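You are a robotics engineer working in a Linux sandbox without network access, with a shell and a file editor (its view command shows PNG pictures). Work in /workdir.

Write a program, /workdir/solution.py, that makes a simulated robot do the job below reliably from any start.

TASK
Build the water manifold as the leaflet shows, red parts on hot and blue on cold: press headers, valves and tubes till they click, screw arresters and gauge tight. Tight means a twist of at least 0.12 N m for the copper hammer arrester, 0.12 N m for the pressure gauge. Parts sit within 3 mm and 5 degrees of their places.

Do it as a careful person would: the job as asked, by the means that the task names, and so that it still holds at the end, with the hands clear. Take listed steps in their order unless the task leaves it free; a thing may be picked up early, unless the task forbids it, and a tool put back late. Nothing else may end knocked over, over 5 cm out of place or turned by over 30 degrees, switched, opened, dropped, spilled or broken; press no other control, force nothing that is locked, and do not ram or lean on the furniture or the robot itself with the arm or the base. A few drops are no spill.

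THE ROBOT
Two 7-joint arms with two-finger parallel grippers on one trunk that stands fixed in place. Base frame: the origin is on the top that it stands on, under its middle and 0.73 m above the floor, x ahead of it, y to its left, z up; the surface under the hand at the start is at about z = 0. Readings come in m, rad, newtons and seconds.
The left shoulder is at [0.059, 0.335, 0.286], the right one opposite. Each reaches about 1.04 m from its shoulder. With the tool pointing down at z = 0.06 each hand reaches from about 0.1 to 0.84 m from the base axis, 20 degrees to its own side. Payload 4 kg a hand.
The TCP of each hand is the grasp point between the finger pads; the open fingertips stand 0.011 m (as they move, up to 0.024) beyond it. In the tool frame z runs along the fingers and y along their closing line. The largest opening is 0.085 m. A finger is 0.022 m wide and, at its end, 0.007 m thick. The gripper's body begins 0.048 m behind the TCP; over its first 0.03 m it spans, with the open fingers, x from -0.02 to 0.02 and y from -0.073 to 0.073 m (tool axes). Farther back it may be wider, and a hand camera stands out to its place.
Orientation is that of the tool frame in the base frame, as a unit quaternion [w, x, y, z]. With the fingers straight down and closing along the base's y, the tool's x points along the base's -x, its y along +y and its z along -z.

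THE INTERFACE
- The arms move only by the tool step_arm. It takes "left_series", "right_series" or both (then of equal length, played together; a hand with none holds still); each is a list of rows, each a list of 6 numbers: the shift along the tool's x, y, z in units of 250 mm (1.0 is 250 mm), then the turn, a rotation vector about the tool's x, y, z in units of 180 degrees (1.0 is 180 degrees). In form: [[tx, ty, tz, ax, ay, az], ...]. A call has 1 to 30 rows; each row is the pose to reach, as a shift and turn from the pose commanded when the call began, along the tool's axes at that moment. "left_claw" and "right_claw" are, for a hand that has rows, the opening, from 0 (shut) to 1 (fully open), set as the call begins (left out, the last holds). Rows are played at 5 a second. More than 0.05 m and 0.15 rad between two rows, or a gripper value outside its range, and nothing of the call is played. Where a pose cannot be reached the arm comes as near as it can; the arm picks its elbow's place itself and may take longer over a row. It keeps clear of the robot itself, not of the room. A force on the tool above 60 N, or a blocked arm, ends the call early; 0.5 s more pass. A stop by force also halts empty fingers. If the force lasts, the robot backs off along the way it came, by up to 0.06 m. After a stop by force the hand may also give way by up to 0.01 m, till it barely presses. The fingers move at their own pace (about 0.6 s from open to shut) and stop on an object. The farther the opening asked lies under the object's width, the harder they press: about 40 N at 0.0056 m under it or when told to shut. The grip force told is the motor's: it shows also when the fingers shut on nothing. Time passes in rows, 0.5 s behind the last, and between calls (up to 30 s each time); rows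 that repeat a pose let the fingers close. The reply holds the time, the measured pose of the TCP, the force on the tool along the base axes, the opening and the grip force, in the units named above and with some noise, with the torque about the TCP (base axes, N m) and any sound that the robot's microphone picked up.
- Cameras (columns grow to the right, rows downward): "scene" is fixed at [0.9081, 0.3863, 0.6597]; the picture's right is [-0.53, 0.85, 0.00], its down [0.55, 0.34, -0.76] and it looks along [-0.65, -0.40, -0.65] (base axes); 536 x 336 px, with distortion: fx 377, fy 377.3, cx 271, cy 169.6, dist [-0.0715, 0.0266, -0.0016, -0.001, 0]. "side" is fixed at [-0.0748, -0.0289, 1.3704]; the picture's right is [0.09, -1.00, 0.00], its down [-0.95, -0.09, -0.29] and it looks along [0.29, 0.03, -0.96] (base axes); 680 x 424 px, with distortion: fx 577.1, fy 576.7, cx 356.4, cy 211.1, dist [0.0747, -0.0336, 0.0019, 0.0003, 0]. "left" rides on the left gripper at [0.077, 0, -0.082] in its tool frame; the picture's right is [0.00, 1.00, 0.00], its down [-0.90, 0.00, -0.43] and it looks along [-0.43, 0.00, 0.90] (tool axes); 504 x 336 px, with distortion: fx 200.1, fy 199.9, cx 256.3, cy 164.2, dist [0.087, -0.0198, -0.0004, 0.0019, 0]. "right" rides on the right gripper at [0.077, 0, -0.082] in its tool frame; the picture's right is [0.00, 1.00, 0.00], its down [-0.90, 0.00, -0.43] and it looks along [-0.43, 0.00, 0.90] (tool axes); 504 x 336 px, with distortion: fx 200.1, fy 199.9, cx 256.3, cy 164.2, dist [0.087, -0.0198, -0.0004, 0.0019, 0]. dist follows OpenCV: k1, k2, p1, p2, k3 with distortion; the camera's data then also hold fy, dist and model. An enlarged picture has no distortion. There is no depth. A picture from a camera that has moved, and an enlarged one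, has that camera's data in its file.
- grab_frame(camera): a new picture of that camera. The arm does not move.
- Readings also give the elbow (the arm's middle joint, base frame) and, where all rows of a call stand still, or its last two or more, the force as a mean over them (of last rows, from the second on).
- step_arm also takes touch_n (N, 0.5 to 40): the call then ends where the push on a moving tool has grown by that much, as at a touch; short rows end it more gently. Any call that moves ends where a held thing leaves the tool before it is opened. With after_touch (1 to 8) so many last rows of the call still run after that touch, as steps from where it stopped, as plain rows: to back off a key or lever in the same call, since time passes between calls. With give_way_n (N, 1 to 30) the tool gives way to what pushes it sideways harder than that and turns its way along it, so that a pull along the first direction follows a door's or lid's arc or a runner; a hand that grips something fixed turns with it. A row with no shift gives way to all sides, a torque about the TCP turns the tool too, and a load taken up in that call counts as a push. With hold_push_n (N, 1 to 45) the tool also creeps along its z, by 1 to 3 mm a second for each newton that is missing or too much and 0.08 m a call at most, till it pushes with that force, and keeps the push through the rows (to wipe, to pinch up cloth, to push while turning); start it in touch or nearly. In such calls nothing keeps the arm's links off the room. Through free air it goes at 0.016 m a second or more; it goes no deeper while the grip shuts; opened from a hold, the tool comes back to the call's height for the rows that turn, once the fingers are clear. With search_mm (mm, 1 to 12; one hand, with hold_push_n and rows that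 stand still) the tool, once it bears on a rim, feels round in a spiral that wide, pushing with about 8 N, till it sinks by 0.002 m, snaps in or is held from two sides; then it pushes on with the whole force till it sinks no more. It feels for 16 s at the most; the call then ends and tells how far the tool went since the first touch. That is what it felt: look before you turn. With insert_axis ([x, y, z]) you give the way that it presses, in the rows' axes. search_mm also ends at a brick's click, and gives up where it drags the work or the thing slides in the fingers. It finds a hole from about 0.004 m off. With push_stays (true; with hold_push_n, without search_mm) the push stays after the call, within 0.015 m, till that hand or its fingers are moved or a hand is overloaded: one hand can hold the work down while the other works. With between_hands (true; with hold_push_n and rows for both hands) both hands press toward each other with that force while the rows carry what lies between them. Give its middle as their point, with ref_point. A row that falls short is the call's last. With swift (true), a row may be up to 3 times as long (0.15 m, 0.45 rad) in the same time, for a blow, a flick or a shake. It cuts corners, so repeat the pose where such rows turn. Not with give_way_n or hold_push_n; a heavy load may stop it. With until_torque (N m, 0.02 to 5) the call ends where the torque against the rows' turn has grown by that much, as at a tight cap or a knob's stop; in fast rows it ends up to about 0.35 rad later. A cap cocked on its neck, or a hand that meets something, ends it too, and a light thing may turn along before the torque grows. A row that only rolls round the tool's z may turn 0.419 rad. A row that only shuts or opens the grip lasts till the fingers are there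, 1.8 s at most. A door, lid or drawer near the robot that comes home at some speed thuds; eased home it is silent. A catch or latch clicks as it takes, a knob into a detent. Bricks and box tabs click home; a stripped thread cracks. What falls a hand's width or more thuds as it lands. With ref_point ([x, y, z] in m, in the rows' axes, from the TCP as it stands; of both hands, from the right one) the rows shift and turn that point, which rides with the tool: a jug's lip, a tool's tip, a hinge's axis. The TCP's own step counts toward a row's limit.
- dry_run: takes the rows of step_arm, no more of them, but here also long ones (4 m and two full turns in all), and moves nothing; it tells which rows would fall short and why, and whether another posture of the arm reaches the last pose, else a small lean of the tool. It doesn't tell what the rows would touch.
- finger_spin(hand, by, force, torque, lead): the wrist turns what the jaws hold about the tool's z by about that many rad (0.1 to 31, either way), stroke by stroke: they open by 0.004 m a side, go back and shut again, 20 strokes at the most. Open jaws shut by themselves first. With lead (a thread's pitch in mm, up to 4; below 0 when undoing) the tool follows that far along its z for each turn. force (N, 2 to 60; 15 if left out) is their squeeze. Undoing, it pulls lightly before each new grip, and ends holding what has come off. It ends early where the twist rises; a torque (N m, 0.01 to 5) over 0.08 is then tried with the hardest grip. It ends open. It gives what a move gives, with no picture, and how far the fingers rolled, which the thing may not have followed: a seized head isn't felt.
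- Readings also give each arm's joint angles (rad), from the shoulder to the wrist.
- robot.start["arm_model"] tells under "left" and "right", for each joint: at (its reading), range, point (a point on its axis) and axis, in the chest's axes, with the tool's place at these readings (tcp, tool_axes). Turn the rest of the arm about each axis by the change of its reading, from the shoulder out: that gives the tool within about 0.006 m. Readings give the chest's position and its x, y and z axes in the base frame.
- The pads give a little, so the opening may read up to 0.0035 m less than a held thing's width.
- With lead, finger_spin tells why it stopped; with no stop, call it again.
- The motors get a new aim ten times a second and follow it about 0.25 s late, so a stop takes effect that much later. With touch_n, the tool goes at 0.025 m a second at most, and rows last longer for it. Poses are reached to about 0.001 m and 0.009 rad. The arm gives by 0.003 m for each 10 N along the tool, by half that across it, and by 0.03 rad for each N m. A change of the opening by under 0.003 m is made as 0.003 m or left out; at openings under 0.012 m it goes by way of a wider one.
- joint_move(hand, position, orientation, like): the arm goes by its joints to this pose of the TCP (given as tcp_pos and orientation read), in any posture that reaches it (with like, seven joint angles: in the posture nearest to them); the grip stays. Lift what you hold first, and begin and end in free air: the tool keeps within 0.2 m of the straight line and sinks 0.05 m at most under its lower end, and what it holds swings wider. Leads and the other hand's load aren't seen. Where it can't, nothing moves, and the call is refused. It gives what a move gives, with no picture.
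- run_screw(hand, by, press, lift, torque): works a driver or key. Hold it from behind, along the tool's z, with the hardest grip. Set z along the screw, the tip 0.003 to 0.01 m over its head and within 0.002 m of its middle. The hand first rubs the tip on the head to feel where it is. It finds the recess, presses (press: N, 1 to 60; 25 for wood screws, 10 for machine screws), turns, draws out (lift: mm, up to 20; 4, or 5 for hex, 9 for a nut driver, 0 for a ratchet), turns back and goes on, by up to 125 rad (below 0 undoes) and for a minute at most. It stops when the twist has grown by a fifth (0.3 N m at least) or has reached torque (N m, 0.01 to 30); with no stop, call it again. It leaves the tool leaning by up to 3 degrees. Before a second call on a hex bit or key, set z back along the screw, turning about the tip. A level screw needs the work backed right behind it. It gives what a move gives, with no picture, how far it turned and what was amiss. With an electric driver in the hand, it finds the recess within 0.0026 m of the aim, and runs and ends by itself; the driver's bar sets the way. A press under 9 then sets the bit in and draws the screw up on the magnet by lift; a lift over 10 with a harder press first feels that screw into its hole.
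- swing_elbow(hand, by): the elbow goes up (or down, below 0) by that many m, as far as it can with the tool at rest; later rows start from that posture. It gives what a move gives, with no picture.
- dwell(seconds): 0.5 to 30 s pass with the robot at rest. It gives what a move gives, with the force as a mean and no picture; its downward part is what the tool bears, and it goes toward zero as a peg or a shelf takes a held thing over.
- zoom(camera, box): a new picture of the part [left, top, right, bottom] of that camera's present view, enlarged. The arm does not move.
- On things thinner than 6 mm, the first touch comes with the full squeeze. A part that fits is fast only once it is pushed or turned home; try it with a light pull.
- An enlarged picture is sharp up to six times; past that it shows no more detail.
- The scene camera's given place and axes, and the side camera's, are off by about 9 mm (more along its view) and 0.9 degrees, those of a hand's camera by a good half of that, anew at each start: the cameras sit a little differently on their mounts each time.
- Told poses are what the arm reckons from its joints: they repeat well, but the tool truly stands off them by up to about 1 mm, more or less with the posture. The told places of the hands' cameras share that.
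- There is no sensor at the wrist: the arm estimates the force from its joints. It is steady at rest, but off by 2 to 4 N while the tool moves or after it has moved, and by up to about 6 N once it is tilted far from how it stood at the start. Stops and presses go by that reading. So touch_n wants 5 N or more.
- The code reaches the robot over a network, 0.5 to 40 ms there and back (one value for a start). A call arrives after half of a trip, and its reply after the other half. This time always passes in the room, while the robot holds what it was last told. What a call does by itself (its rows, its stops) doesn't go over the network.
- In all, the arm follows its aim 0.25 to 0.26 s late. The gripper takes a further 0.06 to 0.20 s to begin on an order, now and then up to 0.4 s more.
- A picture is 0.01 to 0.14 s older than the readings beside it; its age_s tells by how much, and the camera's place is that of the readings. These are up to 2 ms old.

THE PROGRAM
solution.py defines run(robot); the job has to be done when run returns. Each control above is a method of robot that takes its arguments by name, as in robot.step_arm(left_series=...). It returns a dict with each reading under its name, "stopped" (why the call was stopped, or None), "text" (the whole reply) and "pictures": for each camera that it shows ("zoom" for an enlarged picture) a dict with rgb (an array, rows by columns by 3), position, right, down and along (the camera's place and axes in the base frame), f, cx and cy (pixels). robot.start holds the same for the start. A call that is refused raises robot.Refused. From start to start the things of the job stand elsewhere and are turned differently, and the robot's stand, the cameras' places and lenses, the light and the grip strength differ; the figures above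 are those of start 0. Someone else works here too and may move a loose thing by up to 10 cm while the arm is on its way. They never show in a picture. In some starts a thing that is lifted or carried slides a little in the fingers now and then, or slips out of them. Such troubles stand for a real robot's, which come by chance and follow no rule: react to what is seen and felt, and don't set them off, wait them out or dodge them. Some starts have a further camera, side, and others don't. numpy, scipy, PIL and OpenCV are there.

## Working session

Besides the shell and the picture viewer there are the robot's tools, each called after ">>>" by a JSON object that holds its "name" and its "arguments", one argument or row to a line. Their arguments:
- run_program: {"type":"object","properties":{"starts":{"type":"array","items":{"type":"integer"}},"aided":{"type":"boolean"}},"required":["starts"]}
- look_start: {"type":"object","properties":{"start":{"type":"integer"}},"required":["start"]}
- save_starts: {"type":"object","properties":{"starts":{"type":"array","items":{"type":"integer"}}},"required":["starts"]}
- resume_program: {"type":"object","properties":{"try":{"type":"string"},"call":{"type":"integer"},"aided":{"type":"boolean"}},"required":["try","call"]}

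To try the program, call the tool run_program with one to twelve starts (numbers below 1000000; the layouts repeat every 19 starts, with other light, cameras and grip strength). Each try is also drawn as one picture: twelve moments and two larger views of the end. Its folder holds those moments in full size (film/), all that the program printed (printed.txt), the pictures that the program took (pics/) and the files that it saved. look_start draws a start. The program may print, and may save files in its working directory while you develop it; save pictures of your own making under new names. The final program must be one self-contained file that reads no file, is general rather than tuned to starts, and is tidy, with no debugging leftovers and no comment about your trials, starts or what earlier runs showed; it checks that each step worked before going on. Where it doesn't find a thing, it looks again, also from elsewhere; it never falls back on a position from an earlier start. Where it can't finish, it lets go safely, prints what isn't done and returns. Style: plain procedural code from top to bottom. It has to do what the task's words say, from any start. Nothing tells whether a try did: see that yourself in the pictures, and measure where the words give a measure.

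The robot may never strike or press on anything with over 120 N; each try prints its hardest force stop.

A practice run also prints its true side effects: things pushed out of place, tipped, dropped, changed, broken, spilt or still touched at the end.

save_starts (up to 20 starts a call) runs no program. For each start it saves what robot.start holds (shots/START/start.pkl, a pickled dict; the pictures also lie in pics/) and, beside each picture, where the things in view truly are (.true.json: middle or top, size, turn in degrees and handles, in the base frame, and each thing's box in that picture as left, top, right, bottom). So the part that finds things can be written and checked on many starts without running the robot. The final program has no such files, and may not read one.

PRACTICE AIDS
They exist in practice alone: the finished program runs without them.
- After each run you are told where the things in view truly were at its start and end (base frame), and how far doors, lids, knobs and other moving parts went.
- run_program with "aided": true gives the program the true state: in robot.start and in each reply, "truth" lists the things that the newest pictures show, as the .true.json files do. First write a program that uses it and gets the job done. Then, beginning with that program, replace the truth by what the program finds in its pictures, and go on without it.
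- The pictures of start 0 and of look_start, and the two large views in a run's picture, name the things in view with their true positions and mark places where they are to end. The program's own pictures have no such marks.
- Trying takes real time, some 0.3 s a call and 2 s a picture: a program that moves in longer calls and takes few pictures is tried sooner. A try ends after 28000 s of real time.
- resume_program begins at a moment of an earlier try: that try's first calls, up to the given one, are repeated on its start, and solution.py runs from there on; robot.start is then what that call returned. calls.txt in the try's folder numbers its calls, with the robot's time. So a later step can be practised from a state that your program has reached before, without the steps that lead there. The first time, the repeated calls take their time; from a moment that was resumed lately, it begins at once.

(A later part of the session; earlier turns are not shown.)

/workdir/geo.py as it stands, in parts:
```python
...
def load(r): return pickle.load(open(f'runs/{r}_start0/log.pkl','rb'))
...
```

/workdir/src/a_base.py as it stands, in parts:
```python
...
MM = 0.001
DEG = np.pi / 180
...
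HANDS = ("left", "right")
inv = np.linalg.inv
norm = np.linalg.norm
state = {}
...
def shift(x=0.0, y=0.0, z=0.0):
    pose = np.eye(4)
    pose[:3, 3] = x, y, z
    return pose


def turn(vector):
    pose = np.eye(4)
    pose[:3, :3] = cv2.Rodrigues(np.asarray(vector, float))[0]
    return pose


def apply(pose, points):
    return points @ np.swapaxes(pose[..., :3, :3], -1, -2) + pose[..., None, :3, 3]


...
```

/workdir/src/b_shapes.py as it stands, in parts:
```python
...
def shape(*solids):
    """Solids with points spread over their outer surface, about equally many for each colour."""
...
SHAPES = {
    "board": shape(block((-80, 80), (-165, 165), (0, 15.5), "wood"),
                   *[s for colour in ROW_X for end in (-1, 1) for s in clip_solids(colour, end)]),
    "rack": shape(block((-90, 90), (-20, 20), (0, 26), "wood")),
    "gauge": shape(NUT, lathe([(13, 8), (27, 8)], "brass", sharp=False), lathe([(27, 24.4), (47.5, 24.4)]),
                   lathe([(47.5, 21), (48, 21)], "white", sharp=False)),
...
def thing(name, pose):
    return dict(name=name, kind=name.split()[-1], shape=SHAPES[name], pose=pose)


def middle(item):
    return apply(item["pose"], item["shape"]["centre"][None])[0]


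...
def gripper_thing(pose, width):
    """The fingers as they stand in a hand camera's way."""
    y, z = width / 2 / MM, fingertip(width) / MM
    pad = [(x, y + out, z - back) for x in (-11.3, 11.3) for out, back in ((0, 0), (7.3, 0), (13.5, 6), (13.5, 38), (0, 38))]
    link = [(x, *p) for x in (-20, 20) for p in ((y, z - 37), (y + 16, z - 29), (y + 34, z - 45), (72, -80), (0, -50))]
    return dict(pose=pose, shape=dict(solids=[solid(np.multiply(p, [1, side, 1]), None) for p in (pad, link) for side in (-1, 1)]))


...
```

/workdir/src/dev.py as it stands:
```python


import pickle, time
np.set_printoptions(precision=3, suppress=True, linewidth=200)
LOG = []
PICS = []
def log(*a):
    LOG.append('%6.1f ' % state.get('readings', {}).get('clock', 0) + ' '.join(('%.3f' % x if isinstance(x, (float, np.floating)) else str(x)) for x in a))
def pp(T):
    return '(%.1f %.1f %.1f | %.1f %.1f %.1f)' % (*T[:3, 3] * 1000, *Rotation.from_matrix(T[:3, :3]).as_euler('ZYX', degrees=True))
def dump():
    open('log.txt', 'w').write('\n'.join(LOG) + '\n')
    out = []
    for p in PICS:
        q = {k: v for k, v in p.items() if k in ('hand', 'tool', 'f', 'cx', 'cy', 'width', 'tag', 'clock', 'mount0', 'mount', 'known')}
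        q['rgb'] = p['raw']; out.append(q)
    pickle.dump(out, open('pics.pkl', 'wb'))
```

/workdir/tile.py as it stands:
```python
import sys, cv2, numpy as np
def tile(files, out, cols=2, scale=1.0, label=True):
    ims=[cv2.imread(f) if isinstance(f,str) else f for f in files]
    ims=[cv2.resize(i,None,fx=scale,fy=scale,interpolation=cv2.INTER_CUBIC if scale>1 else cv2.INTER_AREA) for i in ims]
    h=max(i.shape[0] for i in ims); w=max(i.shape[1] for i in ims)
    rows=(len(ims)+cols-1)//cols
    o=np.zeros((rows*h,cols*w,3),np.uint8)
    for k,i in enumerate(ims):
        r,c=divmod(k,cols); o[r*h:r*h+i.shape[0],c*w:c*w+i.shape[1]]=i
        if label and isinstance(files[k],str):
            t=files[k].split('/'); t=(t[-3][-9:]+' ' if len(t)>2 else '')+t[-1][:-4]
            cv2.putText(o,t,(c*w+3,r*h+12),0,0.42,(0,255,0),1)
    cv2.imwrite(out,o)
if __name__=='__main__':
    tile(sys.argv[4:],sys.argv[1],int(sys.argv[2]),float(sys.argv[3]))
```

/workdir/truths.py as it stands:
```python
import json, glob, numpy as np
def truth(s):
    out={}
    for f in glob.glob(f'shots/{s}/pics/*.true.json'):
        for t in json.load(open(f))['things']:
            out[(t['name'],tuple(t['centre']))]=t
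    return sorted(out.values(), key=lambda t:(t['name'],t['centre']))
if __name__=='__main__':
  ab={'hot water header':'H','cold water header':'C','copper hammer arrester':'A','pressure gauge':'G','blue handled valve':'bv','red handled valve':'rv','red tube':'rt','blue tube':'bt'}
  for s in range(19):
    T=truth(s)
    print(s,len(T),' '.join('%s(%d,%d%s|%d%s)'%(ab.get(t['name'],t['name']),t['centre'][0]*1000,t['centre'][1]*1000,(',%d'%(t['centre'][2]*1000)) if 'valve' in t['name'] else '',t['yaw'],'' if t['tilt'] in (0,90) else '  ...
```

>>> {"name": "run_program", "arguments": {
  "starts": [2,4,12,15,24,37],
  "aided": true
}}

```text
start 2: the program ran to its end; ended at 75 s after 42 calls; force stops 0; side effects: none; picture: runs/011_start2/film.png
truly, at the start (base frame, m): hot water header middle [0.425, 0.054, 0.026], turned -88.0 degrees; cold water header middle [0.481, 0.037, 0.026], turned -91.0 degrees; copper hammer arrester middle [0.314, 0.217, 0.014], turned 12.0 degrees; copper hammer arrester middle [0.477, -0.142, 0.05], turned 101.0 degrees; pressure gauge middle [0.556, -0.267, 0.024], turned -177.0 degrees; blue handled valve middle [0.438, -0.295, 0.011], turned -6.0 degrees; blue handled valve middle [0.436, -0.192, 0.011], turned 12.0 degrees; blue handled valve middle [0.211, -0.415, 0.011], turned -43.0 degrees; red handled valve middle [0.416, 0.238, 0.011], turned 82.0 degrees; red handled valve middle [0.179, 0.117, 0.012], turned -35.0 degrees; red handled valve middle [0.544, 0.322, 0.011], turned -130.0 degrees; red tube middle [0.24, 0.342, 0.051], turned -90.0 degrees; red tube middle [0.3, 0.342, 0.051], turned -90.0 degrees; red tube middle [0.36, 0.342, 0.051], turned -90.0 degrees; blue tube middle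 [0.24, -0.288, 0.051], turned -90.0 degrees; blue tube middle [0.3, -0.288, 0.051], turned -90.0 degrees
truly, at the end (base frame, m): hot water header middle [0.425, 0.054, 0.026], turned -88.0 degrees; cold water header middle [0.481, 0.037, 0.026], turned -91.0 degrees; copper hammer arrester middle [0.314, 0.217, 0.014], turned 12.0 degrees; copper hammer arrester middle [0.477, -0.142, 0.05], turned 101.0 degrees; pressure gauge middle [0.556, -0.267, 0.024], turned -177.0 degrees; blue handled valve middle [0.438, -0.295, 0.011], turned -6.0 degrees; blue handled valve middle [0.436, -0.192, 0.011], turned 12.0 degrees; blue handled valve middle [0.211, -0.415, 0.011], turned -43.0 degrees; red handled valve middle [0.416, 0.238, 0.011], turned 82.0 degrees; red handled valve middle [0.179, 0.117, 0.012], turned -35.0 degrees; red handled valve middle [0.544, 0.322, 0.011], turned -130.0 degrees; red tube middle [0.24, 0.342, 0.051], turned -90.0 degrees; red tube middle [0.3, 0.342, 0.051], turned -90.0 degrees; red tube middle [0.36, 0.342, 0.051], turned -90.0 degrees; blue tube middle [0.24, -0.288, 0.051], turned -90.0 degrees; blue tube middle [0.3, -0.288, 0.051], turned -90.0 degrees

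start 4: the program ran to its end; ended at 78 s after 42 calls; force stops 0; side effects: none; picture: runs/011_start4/film.png
truly, at the start (base frame, m): hot water header middle [0.405, 0.165, 0.015], turned 90.0 degrees; cold water header middle [0.471, 0.027, 0.026], turned -90.0 degrees; copper hammer arrester middle [0.565, 0.324, 0.014], turned 162.0 degrees; copper hammer arrester middle [0.265, -0.35, 0.014], turned -12.0 degrees; pressure gauge middle [0.509, -0.355, 0.024], turned 130.0 degrees; blue handled valve middle [0.172, -0.054, 0.011], turned -72.0 degrees; blue handled valve middle [0.048, -0.106, 0.011], turned -110.0 degrees; blue handled valve middle [0.304, -0.165, 0.012], turned 47.0 degrees; red handled valve middle [0.189, 0.353, 0.012], turned 5.0 degrees; red handled valve middle [0.149, 0.153, 0.011], turned 90.0 degrees; red handled valve middle [0.119, 0.237, 0.011], turned 4.0 degrees; red tube middle [0.24, 0.342, 0.051], turned -90.0 degrees; red tube middle [0.3, 0.342, 0.051], turned -90.0 degrees; red tube middle [0.36, 0.342, 0.051], turned -90.0 degrees; blue tube middle [0.24, -0.288, 0.051], turned -90.0 degrees; blue tube middle [0.3, -0.288, 0.051], turned -90.0 degrees
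truly, at the end (base frame, m): hot water header middle [0.405, 0.165, 0.015], turned 90.0 degrees; cold water header middle [0.471, 0.027, 0.026], turned -90.0 degrees; copper hammer arrester middle [0.565, 0.324, 0.014], turned 162.0 degrees; copper hammer arrester middle [0.265, -0.35, 0.014], turned -12.0 degrees; pressure gauge middle [0.509, -0.355, 0.024], turned 130.0 degrees; blue handled valve middle [0.172, -0.054, 0.011], turned -72.0 degrees; blue handled valve middle [0.048, -0.106, 0.011], turned -110.0 degrees; blue handled valve middle [0.304, -0.165, 0.012], turned 47.0 degrees; red handled valve middle [0.189, 0.353, 0.012], turned 5.0 degrees; red handled valve middle [0.149, 0.153, 0.011], turned 90.0 degrees; red handled valve middle [0.119, 0.237, 0.011], turned 4.0 degrees; red tube middle [0.24, 0.342, 0.051], turned -90.0 degrees; red tube middle [0.3, 0.342, 0.051], turned -90.0 degrees; red tube middle [0.36, 0.342, 0.051], turned -90.0 degrees; blue tube middle [0.24, -0.288, 0.051], turned -90.0 degrees; blue tube middle [0.3, -0.288, 0.051], turned -90.0 degrees

start 12: the program ran to its end; ended at 79 s after 42 calls; force stops 0; side effects: none; picture: runs/011_start12/film.png
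truly, at the start (base frame, m): hot water header middle [0.423, 0.171, 0.026], turned -92.0 degrees; cold water header middle [0.482, 0.216, 0.026], turned -92.0 degrees; copper hammer arrester middle [0.167, 0.416, 0.014], turned -7.0 degrees; copper hammer arrester middle [0.43, -0.047, 0.014], turned 105.0 degrees; pressure gauge middle [0.489, -0.151, 0.024], turned 155.0 degrees; blue handled valve middle [0.119, -0.049, 0.011], turned 117.0 degrees; blue handled valve middle [0.146, 0.19, 0.011], turned 109.0 degrees; blue handled valve middle [0.526, -0.057, 0.011], turned -2.0 degrees; red handled valve middle [0.321, 0.483, 0.011], turned 100.0 degrees; red handled valve middle [0.426, 0.437, 0.011], turned -44.0 degrees; red handled valve middle [0.521, 0.495, 0.011], turned 166.0 degrees; red tube middle [0.24, 0.542, 0.051], turned -90.0 degrees; red tube middle [0.3, 0.542, 0.051], turned -90.0 degrees; red tube middle [0.36, 0.542, 0.051], turned -90.0 degrees; blue tube middle [0.24, -0.088, 0.051], turned -90.0 degrees; blue tube middle [0.3, -0.088, 0.051], turned -90.0 degrees
truly, at the end (base frame, m): hot water header middle [0.423, 0.171, 0.026], turned -92.0 degrees; cold water header middle [0.482, 0.216, 0.026], turned -92.0 degrees; copper hammer arrester middle [0.167, 0.416, 0.014], turned -7.0 degrees; copper hammer arrester middle [0.43, -0.047, 0.014], turned 105.0 degrees; pressure gauge middle [0.489, -0.151, 0.024], turned 155.0 degrees; blue handled valve middle [0.119, -0.049, 0.011], turned 117.0 degrees; blue handled valve middle [0.146, 0.19, 0.011], turned 109.0 degrees; blue handled valve middle [0.526, -0.057, 0.011], turned -2.0 degrees; red handled valve middle [0.321, 0.483, 0.011], turned 100.0 degrees; red handled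 valve middle [0.426, 0.437, 0.011], turned -44.0 degrees; red handled valve middle [0.521, 0.495, 0.011], turned 166.0 degrees; red tube middle [0.24, 0.542, 0.051], turned -90.0 degrees; red tube middle [0.3, 0.542, 0.051], turned -90.0 degrees; red tube middle [0.36, 0.542, 0.051], turned -90.0 degrees; blue tube middle [0.24, -0.088, 0.051], turned -90.0 degrees; blue tube middle [0.3, -0.088, 0.051], turned -90.0 degrees

start 15: the program ran to its end; ended at 64 s after 36 calls; force stops 0; side effects: none; picture: runs/011_start15/film.png
truly, at the start (base frame, m): hot water header middle [0.407, 0.577, 0.015], turned -88.0 degrees; cold water header middle [0.487, 0.407, 0.026], turned -88.0 degrees; copper hammer arrester middle [0.477, 0.676, 0.014], turned -105.0 degrees; copper hammer arrester middle [0.347, 0.234, 0.014], turned -170.0 degrees; pressure gauge middle [0.1, 0.111, 0.024], turned 56.0 degrees; blue handled valve middle [0.143, 0.32, 0.011], turned 165.0 degrees; blue handled valve middle [0.096, 0.221, 0.011], turned -110.0 degrees; blue handled valve middle [0.464, 0.12, 0.011], turned -141.0 degrees; red handled valve middle [0.126, 0.479, 0.011], turned 20.0 degrees; red handled valve middle [0.172, 0.585, 0.011], turned 72.0 degrees; red handled valve middle [0.097, 0.691, 0.011], turned 25.0 degrees; red tube middle [0.24, 0.742, 0.051], turned -90.0 degrees; red tube middle [0.3, 0.742, 0.051], turned -90.0 degrees; red tube middle [0.36, 0.742, 0.051], turned -90.0 degrees; blue tube middle [0.24, 0.112, 0.051], turned -90.0 degrees; blue tube middle [0.3, 0.112, 0.051], turned -90.0 degrees
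truly, at the end (base frame, m): hot water header middle [0.407, 0.577, 0.015], turned -88.0 degrees; cold water header middle [0.487, 0.407, 0.026], turned -88.0 degrees; copper hammer arrester middle [0.477, 0.676, 0.014], turned -105.0 degrees; copper hammer arrester middle [0.347, 0.234, 0.014], turned -170.0 degrees; pressure gauge middle [0.1, 0.111, 0.024], turned 56.0 degrees; blue handled valve middle [0.143, 0.32, 0.011], turned 165.0 degrees; blue handled valve middle [0.096, 0.221, 0.011], turned -110.0 degrees; blue handled valve middle [0.464, 0.12, 0.011], turned -141.0 degrees; red handled valve middle [0.126, 0.479, 0.011], turned 20.0 degrees; red handled valve middle [0.172, 0.585, 0.011], turned 72.0 degrees; red handled valve middle [0.097, 0.691, 0.011], turned 25.0 degrees; red tube middle [0.24, 0.742, 0.051], turned -90.0 degrees; red tube middle [0.3, 0.742, 0.051], turned -90.0 degrees; red tube middle [0.36, 0.742, 0.051], turned -90.0 degrees; blue tube middle [0.24, 0.112, 0.051], turned -90.0 degrees; blue tube middle [0.3, 0.112, 0.051], turned -90.0 degrees

start 24: the program ran to its end; ended at 79 s after 43 calls; force stops 0; side effects: none; picture: runs/011_start24/film.png
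truly, at the start (base frame, m): hot water header middle [0.4, 0.012, 0.015], turned -97.0 degrees; cold water header middle [0.479, -0.006, 0.026], turned -89.0 degrees; copper hammer arrester middle [0.41, 0.169, 0.014], turned 56.0 degrees; copper hammer arrester middle [0.321, -0.235, 0.014], turned -160.0 degrees; pressure gauge middle [0.328, -0.152, 0.024], turned -99.0 degrees; blue handled valve middle [0.462, -0.272, 0.011], turned 22.0 degrees; blue handled valve middle [0.153, 0.052, 0.011], turned -15.0 degrees; blue handled valve middle [0.239, -0.222, 0.011], turned -70.0 degrees; red handled valve middle [0.194, 0.302, 0.011], turned 109.0 degrees; red handled valve middle [0.339, 0.258, 0.011], turned -46.0 degrees; red handled valve middle [0.427, 0.294, 0.011], turned 12.0 degrees; red tube middle [0.24, 0.342, 0.051], turned -90.0 degrees; red tube middle [0.3, 0.342, 0.051], turned -90.0 degrees; red tube middle [0.36, 0.342, 0.051], turned -90.0 degrees; blue tube middle [0.24, -0.288, 0.051], turned -90.0 degrees; blue tube middle [0.3, -0.288, 0.051], turned -90.0 degrees
truly, at the end (base frame, m): hot water header middle [0.4, 0.012, 0.015], turned -97.0 degrees; cold water header middle [0.479, -0.006, 0.026], turned -89.0 degrees; copper hammer arrester middle [0.41, 0.169, 0.014], turned 56.0 degrees; copper hammer arrester middle [0.321, -0.235, 0.014], turned -160.0 degrees; pressure gauge middle [0.328, -0.152, 0.024], turned -99.0 degrees; blue handled valve middle [0.462, -0.272, 0.011], turned 22.0 degrees; blue handled valve middle [0.153, 0.052, 0.011], turned -15.0 degrees; blue handled valve middle [0.239, -0.222, 0.011], turned -70.0 degrees; red handled valve middle [0.194, 0.302, 0.011], turned 109.0 degrees; red handled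 valve middle [0.339, 0.258, 0.011], turned -46.0 degrees; red handled valve middle [0.427, 0.294, 0.011], turned 12.0 degrees; red tube middle [0.24, 0.342, 0.051], turned -90.0 degrees; red tube middle [0.3, 0.342, 0.051], turned -90.0 degrees; red tube middle [0.36, 0.342, 0.051], turned -90.0 degrees; blue tube middle [0.24, -0.288, 0.051], turned -90.0 degrees; blue tube middle [0.3, -0.288, 0.051], turned -90.0 degrees

start 37: the program ran to its end; ended at 64 s after 36 calls; force stops 0; side effects: none; picture: runs/011_start37/film.png
truly, at the start (base frame, m): hot water header middle [0.383, 0.43, 0.026], turned -90.0 degrees; cold water header middle [0.466, 0.427, 0.026], turned -94.0 degrees; copper hammer arrester middle [0.077, 0.62, 0.014], turned -78.0 degrees; copper hammer arrester middle [0.3, 0.178, 0.014], turned 175.0 degrees; pressure gauge middle [0.485, 0.087, 0.024], turned -130.0 degrees; blue handled valve middle [0.181, 0.318, 0.011], turned -13.0 degrees; blue handled valve middle [0.234, 0.048, 0.011], turned -179.0 degrees; blue handled valve middle [0.43, 0.227, 0.011], turned -78.0 degrees; red handled valve middle [0.117, 0.504, 0.011], turned 21.0 degrees; red handled valve middle [0.181, 0.389, 0.011], turned -11.0 degrees; red handled valve middle [0.389, 0.612, 0.011], turned 152.0 degrees; red tube middle [0.24, 0.742, 0.051], turned -90.0 degrees; red tube middle [0.3, 0.742, 0.051], turned -90.0 degrees; red tube middle [0.36, 0.742, 0.051], turned -90.0 degrees; blue tube middle [0.24, 0.112, 0.051], turned -90.0 degrees; blue tube middle [0.3, 0.112, 0.051], turned -90.0 degrees
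truly, at the end (base frame, m): hot water header middle [0.383, 0.43, 0.026], turned -90.0 degrees; cold water header middle [0.466, 0.427, 0.026], turned -94.0 degrees; copper hammer arrester middle [0.077, 0.62, 0.014], turned -78.0 degrees; copper hammer arrester middle [0.3, 0.178, 0.014], turned 175.0 degrees; pressure gauge middle [0.485, 0.087, 0.024], turned -130.0 degrees; blue handled valve middle [0.181, 0.318, 0.011], turned -13.0 degrees; blue handled valve middle [0.234, 0.048, 0.011], turned -179.0 degrees; blue handled valve middle [0.43, 0.227, 0.011], turned -78.0 degrees; red handled valve middle [0.117, 0.504, 0.011], turned 21.0 degrees; red handled valve middle [0.181, 0.389, 0.011], turned -11.0 degrees; red handled valve middle [0.389, 0.612, 0.011], turned 152.0 degrees; red tube middle [0.24, 0.742, 0.051], turned -90.0 degrees; red tube middle [0.3, 0.742, 0.051], turned -90.0 degrees; red tube middle [0.36, 0.742, 0.051], turned -90.0 degrees; blue tube middle [0.24, 0.112, 0.051], turned -90.0 degrees; blue tube middle [0.3, 0.112, 0.051], turned -90.0 degrees
```

```bash
cd /workdir; cut -c1-110 runs/011_start15/log.txt; python - <<'E'
import pickle,numpy as np
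from tile import tile
L=pickle.load(open('runs/011_start12/pics.pkl','rb')); print(len(L),[(round(l['f'],1),round(l['cx'],1),round(l['cy'],1)) for l in L[:3]],L[15]['rgb'].shape)
tile([np.ascontiguousarray(l['rgb'][:,:,::-1]) for l in L[:20]],'tmp/a.png',5,0.5)
E
```

```text
  11.2 view left [0.28 0.2  0.  ] (280.7 213.0 410.3 | 90.0 0.0 180.0) 0.282
  11.2 no view left [0.285 0.477 0.   ]
  15.1 view left [0.285 0.507 0.   ] (297.2 487.1 213.5 | 120.0 0.0 180.0) 0.585
  23.0 view left [0.125 0.627 0.   ] (117.7 622.1 292.2 | 30.0 0.0 180.0) 0.944
  26.1 view left [0.285 0.507 0.   ] (272.8 526.9 213.5 | -60.0 0.0 180.0) 0.475
  28.8 view left [0.435 0.647 0.   ] (427.1 650.8 292.2 | -30.0 0.0 180.0) 0.280
  33.9 view left [0.285 0.507 0.   ] (295.4 513.8 272.6 | -150.0 0.0 -180.0) 1.186
  42.4 no view right [0.285 0.377 0.   ]
  42.4 no view right [0.285 0.347 0.   ]
  50.8 view right [0.125 0.227 0.   ] (183.8 193.1 284.7 | -30.0 15.0 180.0) 1.302
  53.0 view right [0.285 0.347 0.   ] (301.7 318.0 212.4 | -60.0 15.0 180.0) 0.626
  55.8 view right [0.435 0.207 0.   ] (427.9 211.1 292.6 | -30.0 0.0 180.0) 1.358
  55.8 no view right [0.285 0.347 0.   ]
25 [(206.8, 257.1, 162.1), (358.1, 434.8, 280.3), (358.0, 85.7, 280.3)] (332, 504, 3)
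```

View /workdir/tmp/a.png

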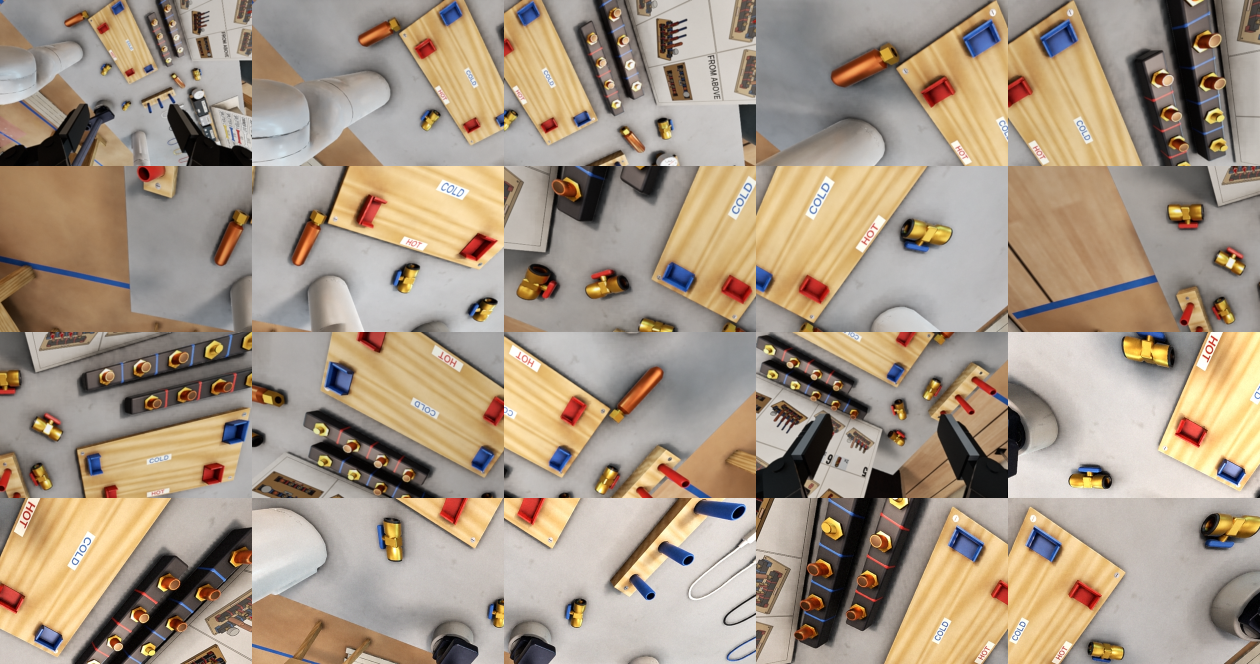

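```bash
cd /workdir; cat > src/e_vision.py <<'E'


# ---------------------------------------------------------------- seeing

def ramp(value, low, high):
    return np.clip((value - low) / (high - low), 0, 1)


def colour_maps(rgb):
    """How well each pixel fits each material, after balancing the colours on the grey of the table."""
    pixels = rgb.reshape(-1, 3)[::7] + 1
    grey = np.ones(3)
    for tolerance in (0.3, 0.15):
        balanced = pixels / grey
        pale = (np.ptp(balanced, axis=1) < tolerance * balanced.max(1)) & (pixels.max(1) > 70)
        if pale.mean() > 0.03:
            grey = np.median(pixels[pale] / pixels[pale].mean(1, keepdims=True), axis=0)
    level = np.percentile(pixels[pale].mean(1), 60) if pale.mean() > 0.03 else 160
    hue, saturation, value = cv2.split(cv2.cvtColor((rgb / (grey * level)).astype(np.float32), cv2.COLOR_RGB2HSV))
    hue = np.where(hue > 300, hue - 360, hue)
    lit = ramp(value, 0.08, 0.2)
    around = cv2.resize(cv2.medianBlur((value[::6, ::6] * 120).clip(0, 255).astype(np.uint8), 21), value.shape[::-1]) / 120
    return dict(red=ramp(hue, -30, -18) * ramp(hue, 15, 9) * ramp(saturation, 0.25, 0.45) * lit,
                copper=ramp(hue, 7, 13) * ramp(hue, 34, 28) * ramp(saturation, 0.3, 0.55) * lit,
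                brass=ramp(hue, 24, 31) * ramp(hue, 68, 58) * ramp(saturation, 0.35, 0.65) * lit,
                wood=ramp(hue, 20, 28) * ramp(hue, 62, 52) * ramp(saturation, 0.12, 0.22) * ramp(saturation, 0.85, 0.65),
                blue=ramp(hue, 190, 205) * ramp(hue, 255, 240) * ramp(saturation, 0.2, 0.4) * lit,
                dark=ramp(value, 0.7, 0.45) * ramp(saturation * value, 0.2, 0.1),
                white=ramp(value / (around + 0.01), 1.0, 1.15) * ramp(saturation, 0.25, 0.12),
                table=ramp(value, 0.25, 0.45) * ramp(saturation, 0.35, 0.2))


def prepare(hand, tool_pose, width, shot):
    rgb = cv2.GaussianBlur(shot["rgb"].astype(np.float32), (0, 0), 0.8)
    picture = dict(hand=hand, tool=tool_pose, rgb=rgb, f=shot["f"], centre=np.array([shot["cx"], shot["cy"]]),
                   size=np.array(rgb.shape[1::-1]), colours=colour_maps(rgb), fingers=gripper_thing(tool_pose, width))
    picture.update(raw=shot["rgb"], cx=shot["cx"], cy=shot["cy"], width=width)  #dev
    covered = np.zeros(rgb.shape[:2], np.uint8)
    for piece in picture["fingers"]["shape"]["solids"]:
        outline = cv2.convexHull(project(picture, apply(tool_pose, piece["points"])).astype(np.int32))
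        cv2.fillConvexPoly(covered, outline, 1)
    picture["free"] = np.pad(covered[1:-1, 1:-1] == 0, 1)
    return picture


def camera(picture):
    return picture["tool"] @ state["mount"][picture["hand"]]


def project(picture, points):
    pose = camera(picture)
    local = (points - pose[:3, 3]) @ pose[:3, :3]
    return local[..., :2] / np.maximum(local[..., 2:], 0.005) * picture["f"] + picture["centre"]


def pixel_index(picture, points):
    pixels = np.clip(project(picture, points) + 0.5, 0, picture["size"] - 1).astype(int)
    return pixels[..., 1], pixels[..., 0]


def first_hit(origin, rays, things):
    """For each ray, in lengths of the ray, where it first meets one of the things, and the colour there."""
    depth, colour = np.full(len(rays), np.inf), np.full(len(rays), "", object)
    unit = rays / norm(rays, axis=1, keepdims=True)
    for item in things:
        start, local = apply(inv(item["pose"]), origin[None])[0], unit @ item["pose"][:3, :3]
        for piece in item["shape"]["solids"]:
            to_centre = piece["centre"] - start
            near = np.flatnonzero(to_centre @ to_centre - (local @ to_centre) ** 2 < piece["half"] @ piece["half"])
            if len(near):
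                slope = local[near] @ piece["planes"][:, :3].T + 1e-12
                reach = -(piece["planes"][:, :3] @ start + piece["planes"][:, 3]) / slope
                enter, leave = np.where(slope < 0, reach, 0).max(1), np.where(slope > 0, reach, np.inf).min(1)
                hit = (enter < leave) & (enter < depth[near]) & (enter > 0)
                depth[near[hit]], colour[near[hit]] = enter[hit], piece["colour"] or "other"
    return depth / norm(rays, axis=1), colour


def in_sight(picture, points, things):
    eye = camera(picture)[:3, 3]
    return picture["free"][pixel_index(picture, points)] & (first_hit(eye, points - eye, things)[0] > 0.98)


def likeness(name, poses, pictures, things=(), thin=1):
    """How well the colours in the pictures fit a thing at each of the poses, from 0 to 1."""
    model = SHAPES[name]
    points, normals, colours = model["points"][::thin], model["normals"][::thin], model["colours"][::thin]
    centres = apply(poses, model["centre"][None])[:, 0]
    groups = (colours[:, None] == np.unique(colours)).astype(np.float32)
    match, seen = np.zeros((2, len(poses), groups.shape[1]))
    for picture in pictures:
        pixels = project(picture, centres)
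        near = np.flatnonzero((np.abs(pixels - picture["size"] / 2) < picture["size"] / 2 + 3 * model["radius"] * picture["f"]).all(1))
        eye = camera(picture)[:3, 3]
        near = near[first_hit(eye, centres[near] - eye, things)[0] > 0.9]
        rows, columns = pixel_index(picture, apply(poses[near], points))
        towards = np.einsum("nji,nj->ni", poses[near, :3, :3], eye - centres[near])
        weight = np.maximum(towards @ normals.T, 0) / norm(towards, axis=1, keepdims=True) ** 3 * picture["free"][rows, columns]
        value = np.zeros(weight.shape)
        for colour in np.unique(colours):
            value[:, colours == colour] = picture["colours"][colour][rows[:, colours == colour], columns[:, colours == colour]]
        match[near] += (weight * value) @ groups
        seen[near] += weight @ groups
    doubt = 0.1 * seen.mean(1, keepdims=True) + 1
    return np.exp(np.log((match + 0.3 * doubt) / (seen + doubt) + 0.03).mean(1)) * (seen.sum(1) > 0)


def outline_edges(picture, item, others, reach):
    """Find in the picture the edges along a thing's outline: its points, their outward normals and how far off each is."""
    pose = camera(picture)
    eye, points, normals = pose[:3, 3], [], []
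    for piece in item["shape"]["solids"]:
        if piece["sharp"]:
            corners = apply(item["pose"], piece["points"])
            corners = corners[cv2.convexHull(project(picture, corners).astype(np.float32), returnPoints=False)[:, 0]]
            sides = np.roll(corners, -1, 0) - corners
            marks = np.r_[0, np.cumsum(norm(sides, axis=1))]
            at = np.arange(0, marks[-1], 0.0015 + marks[-1] / 300)
            k = np.searchsorted(marks, at, "right") - 1
            points.append(corners[k] + sides[k] * ((at - marks[k]) / np.diff(marks)[k])[:, None])
            normal = np.cross(sides[k], points[-1] - eye)
            normals.append(normal / norm(normal, axis=1, keepdims=True) * np.sign((normal * (points[-1] - corners.mean(0))).sum(1))[:, None])
    points, normals = np.concatenate(points), np.concatenate(normals)
    keep = picture["free"][pixel_index(picture, points + reach * normals)] & picture["free"][pixel_index(picture, points - reach * normals)]
    points, normals = points[keep], normals[keep]
    if not len(points):
        return points, normals, np.zeros(0)
    scene = [item] + others
    inner_depth, inner = first_hit(eye, points - 0.0003 * normals - eye, scene)
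    outer_depth, outer = first_hit(eye, points + 0.0012 * normals - eye, scene)
    slack = 0.005 / norm(points - eye, axis=1)
    keep = (inner_depth > 1 - slack) & (outer_depth > 1 - slack / 2) & (inner != outer)
    points, normals, inner = points[keep], normals[keep], inner[keep]
    if not len(points):
        return points, normals, np.zeros(0)
    pixel = np.median(norm(points - eye, axis=1)) / picture["f"]
    offsets = np.arange(-int(2 * reach / pixel) - 5, int(2 * reach / pixel) + 6) * pixel / 2
    line = project(picture, points[:, None] + offsets[:, None] * normals[:, None]).astype(np.float32)
    values = cv2.remap(picture["rgb"], line[..., 0], line[..., 1], cv2.INTER_LINEAR)
    contrast = norm(values[:, 4:] - values[:, :-4], axis=2)
    for colour in set(inner) & set(picture["colours"]):
        mine = inner == colour
        fits = cv2.remap(picture["colours"][colour].astype(np.float32), line[mine, :, 0], line[mine, :, 1], cv2.INTER_LINEAR)
        contrast[mine] *= 0.5 + np.clip(cv2.blur(fits[:, :-4] - fits[:, 4:], (5, 1)), -0.2, 0.5)
    offsets = offsets[2:-2]
    best = (contrast * np.exp(-0.5 * (offsets / (reach + pixel)) ** 2))[:, 1:-1].argmax(1) + 1
    before, peak, after = (contrast[np.arange(len(best)), best + k] for k in (-1, 0, 1))
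    refined = offsets[best] + pixel / 2 * np.clip((after - before) / np.maximum(4 * peak - 2 * before - 2 * after, 1e-6), -1, 1)
    return points, normals, np.where(peak > 5, refined, np.nan)


def twist(frame, values):
    return frame @ shift(*values[:3]) @ turn(values[3:]) @ inv(frame)


ON_TABLE = np.array([5 * MM, 5 * MM, 0.02 * MM, 0.02 * DEG, 0.02 * DEG, 10 * DEG])
MOUNT_DOUBT = np.array([4 * MM] * 3 + [1 * DEG] * 3)


def fit(items, pictures, freedom=ON_TABLE, axes=np.eye(4), reaches=(4, 2.5, 1.5, 1, 1), calibrate=False):
    """Move things till their outlines lie on the edges in the pictures; with calibrate, the cameras on their mounts too.
    The freedom tells how far they may be off along and about the axes. Returns the share of each outline that was found."""
    frames = [shift(*middle(item) - axes[:3, 3]) @ axes for item in items] + [np.eye(4)] * 2
    starts, mounts = [item["pose"] for item in items], dict(state["mount"])
    doubt = np.concatenate([freedom] * len(items) + [MOUNT_DOUBT * (1 if calibrate else 1e-4)] * 2)
    values = np.zeros(len(doubt))
    for reach in np.array(reaches) * MM:
        rows, errors, weights, found = [np.zeros((0, len(values)))], [[]], [[]], [[] for _ in items]
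        for picture, (k, item) in itertools.product(pictures, enumerate(items)):
            near = [other for other in state["things"] if other is not item and
                    norm(middle(other) - middle(item)) < other["shape"]["radius"] + item["shape"]["radius"] + 0.08]
            points, normals, offsets = outline_edges(picture, item, near, reach)
            eye = camera(picture)
            pixel = norm(points - eye[:3, 3], axis=1) / picture["f"]
            found[k] += list(np.abs(offsets) < 0.0005 + pixel)
            row, m = np.zeros((len(points), len(values))), len(items) + HANDS.index(picture["hand"])
            for column, frame, sign in ((k, frames[k], 1), (m, eye, -1)):
                lever = np.cross(points - frame[:3, 3], normals)
                row[:, 6 * column:6 * column + 6] = sign * np.c_[normals @ frame[:3, :3], lever @ frame[:3, :3]]
            good = np.isfinite(offsets)
            rows.append(row[good])
            errors.append(offsets[good])
            weights.append(min(1, 30 / max(len(points), 1)) / (0.0002 + 0.4 * pixel[good]) ** 2)
        rows, errors, weights = np.concatenate(rows), np.concatenate(errors), np.concatenate(weights)
        change = np.zeros(len(values))
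        for scale in (1, 0.6, 0.4, 0.3):
            robust = weights / (1 + ((errors - rows @ change) / (scale * reach + 0.0001)) ** 2) ** 2
            change = np.linalg.solve(rows.T @ (rows * robust[:, None]) + np.diag(doubt ** -2), rows.T @ (robust * errors) - values / doubt ** 2)
        values += change
        for k, item in enumerate(items):
            item["pose"] = twist(frames[k], values[6 * k:6 * k + 6]) @ starts[k]
        for hand, correction in zip(HANDS, values[-12:].reshape(2, 6)):
            state["mount"][hand] = mounts[hand] @ twist(np.eye(4), correction) if calibrate else mounts[hand]
    return [np.sum(hits) / (len(hits) + 5) for hits in found]
E
cat > vis.py <<'E'
import pickle,sys,glob,os
os.chdir('/workdir')
for f in sorted(glob.glob('src/[a-g]_*.py'))+['src/dev.py']: exec(compile(open(f).read(),f,'exec'))
from tile import tile
from truths import truth
def load(run,n=None):
    L=pickle.load(open(f'runs/{run}/pics.pkl','rb'))[:n]; state['mount']={l['hand']:l.get('mount0',l.get('mount')) for l in L}; state['things']=[thing('stand',np.eye(4))]
    out=[]
    for l in L:
        p=prepare(l['hand'],l['tool'],l['width'],l); p['tag']=l['tag']; p['src']=l; out.append(p)
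    return out
def draw(p,things=(),cls=False):
    im=np.ascontiguousarray(p['raw'][:,:,::-1])
    if cls:
        pal=dict(red=(0,0,255),copper=(0,110,255),brass=(0,255,255),wood=(0,120,0),blue=(255,0,0),dark=(120,0,120),white=(255,255,255),table=(70,70,70))
        st=np.stack([p['colours'][k]*(0.6 if k in('table','wood') else 1) for k in pal],-1)
        im=(np.array(list(pal.values()))[st.argmax(-1)]*np.stack([p['colours'][k] for k in pal],-1).max(-1)[...,None]).astype(np.uint8)
    for t in things:
        for s in t['shape']['solids']:
            h=cv2.convexHull((project(p,apply(t['pose'],s['points'])).clip(-2000,2000)*16).astype(np.int32))
            cv2.polylines(im,[h],True,(0,255,0),1,cv2.LINE_AA,4)
    return im
E
python - <<'E'
exec(open('/workdir/vis.py').read())
ims=[]
for s,k in ((2,19),(4,11),(12,15),(15,16),(24,22),(37,17)):
    P=load(f'011_start{s}'); ims+= [draw(P[k]),draw(P[k],cls=True)]
tile(ims,'tmp/a.png',4,0.62)
E
```

```text
(no output)
```

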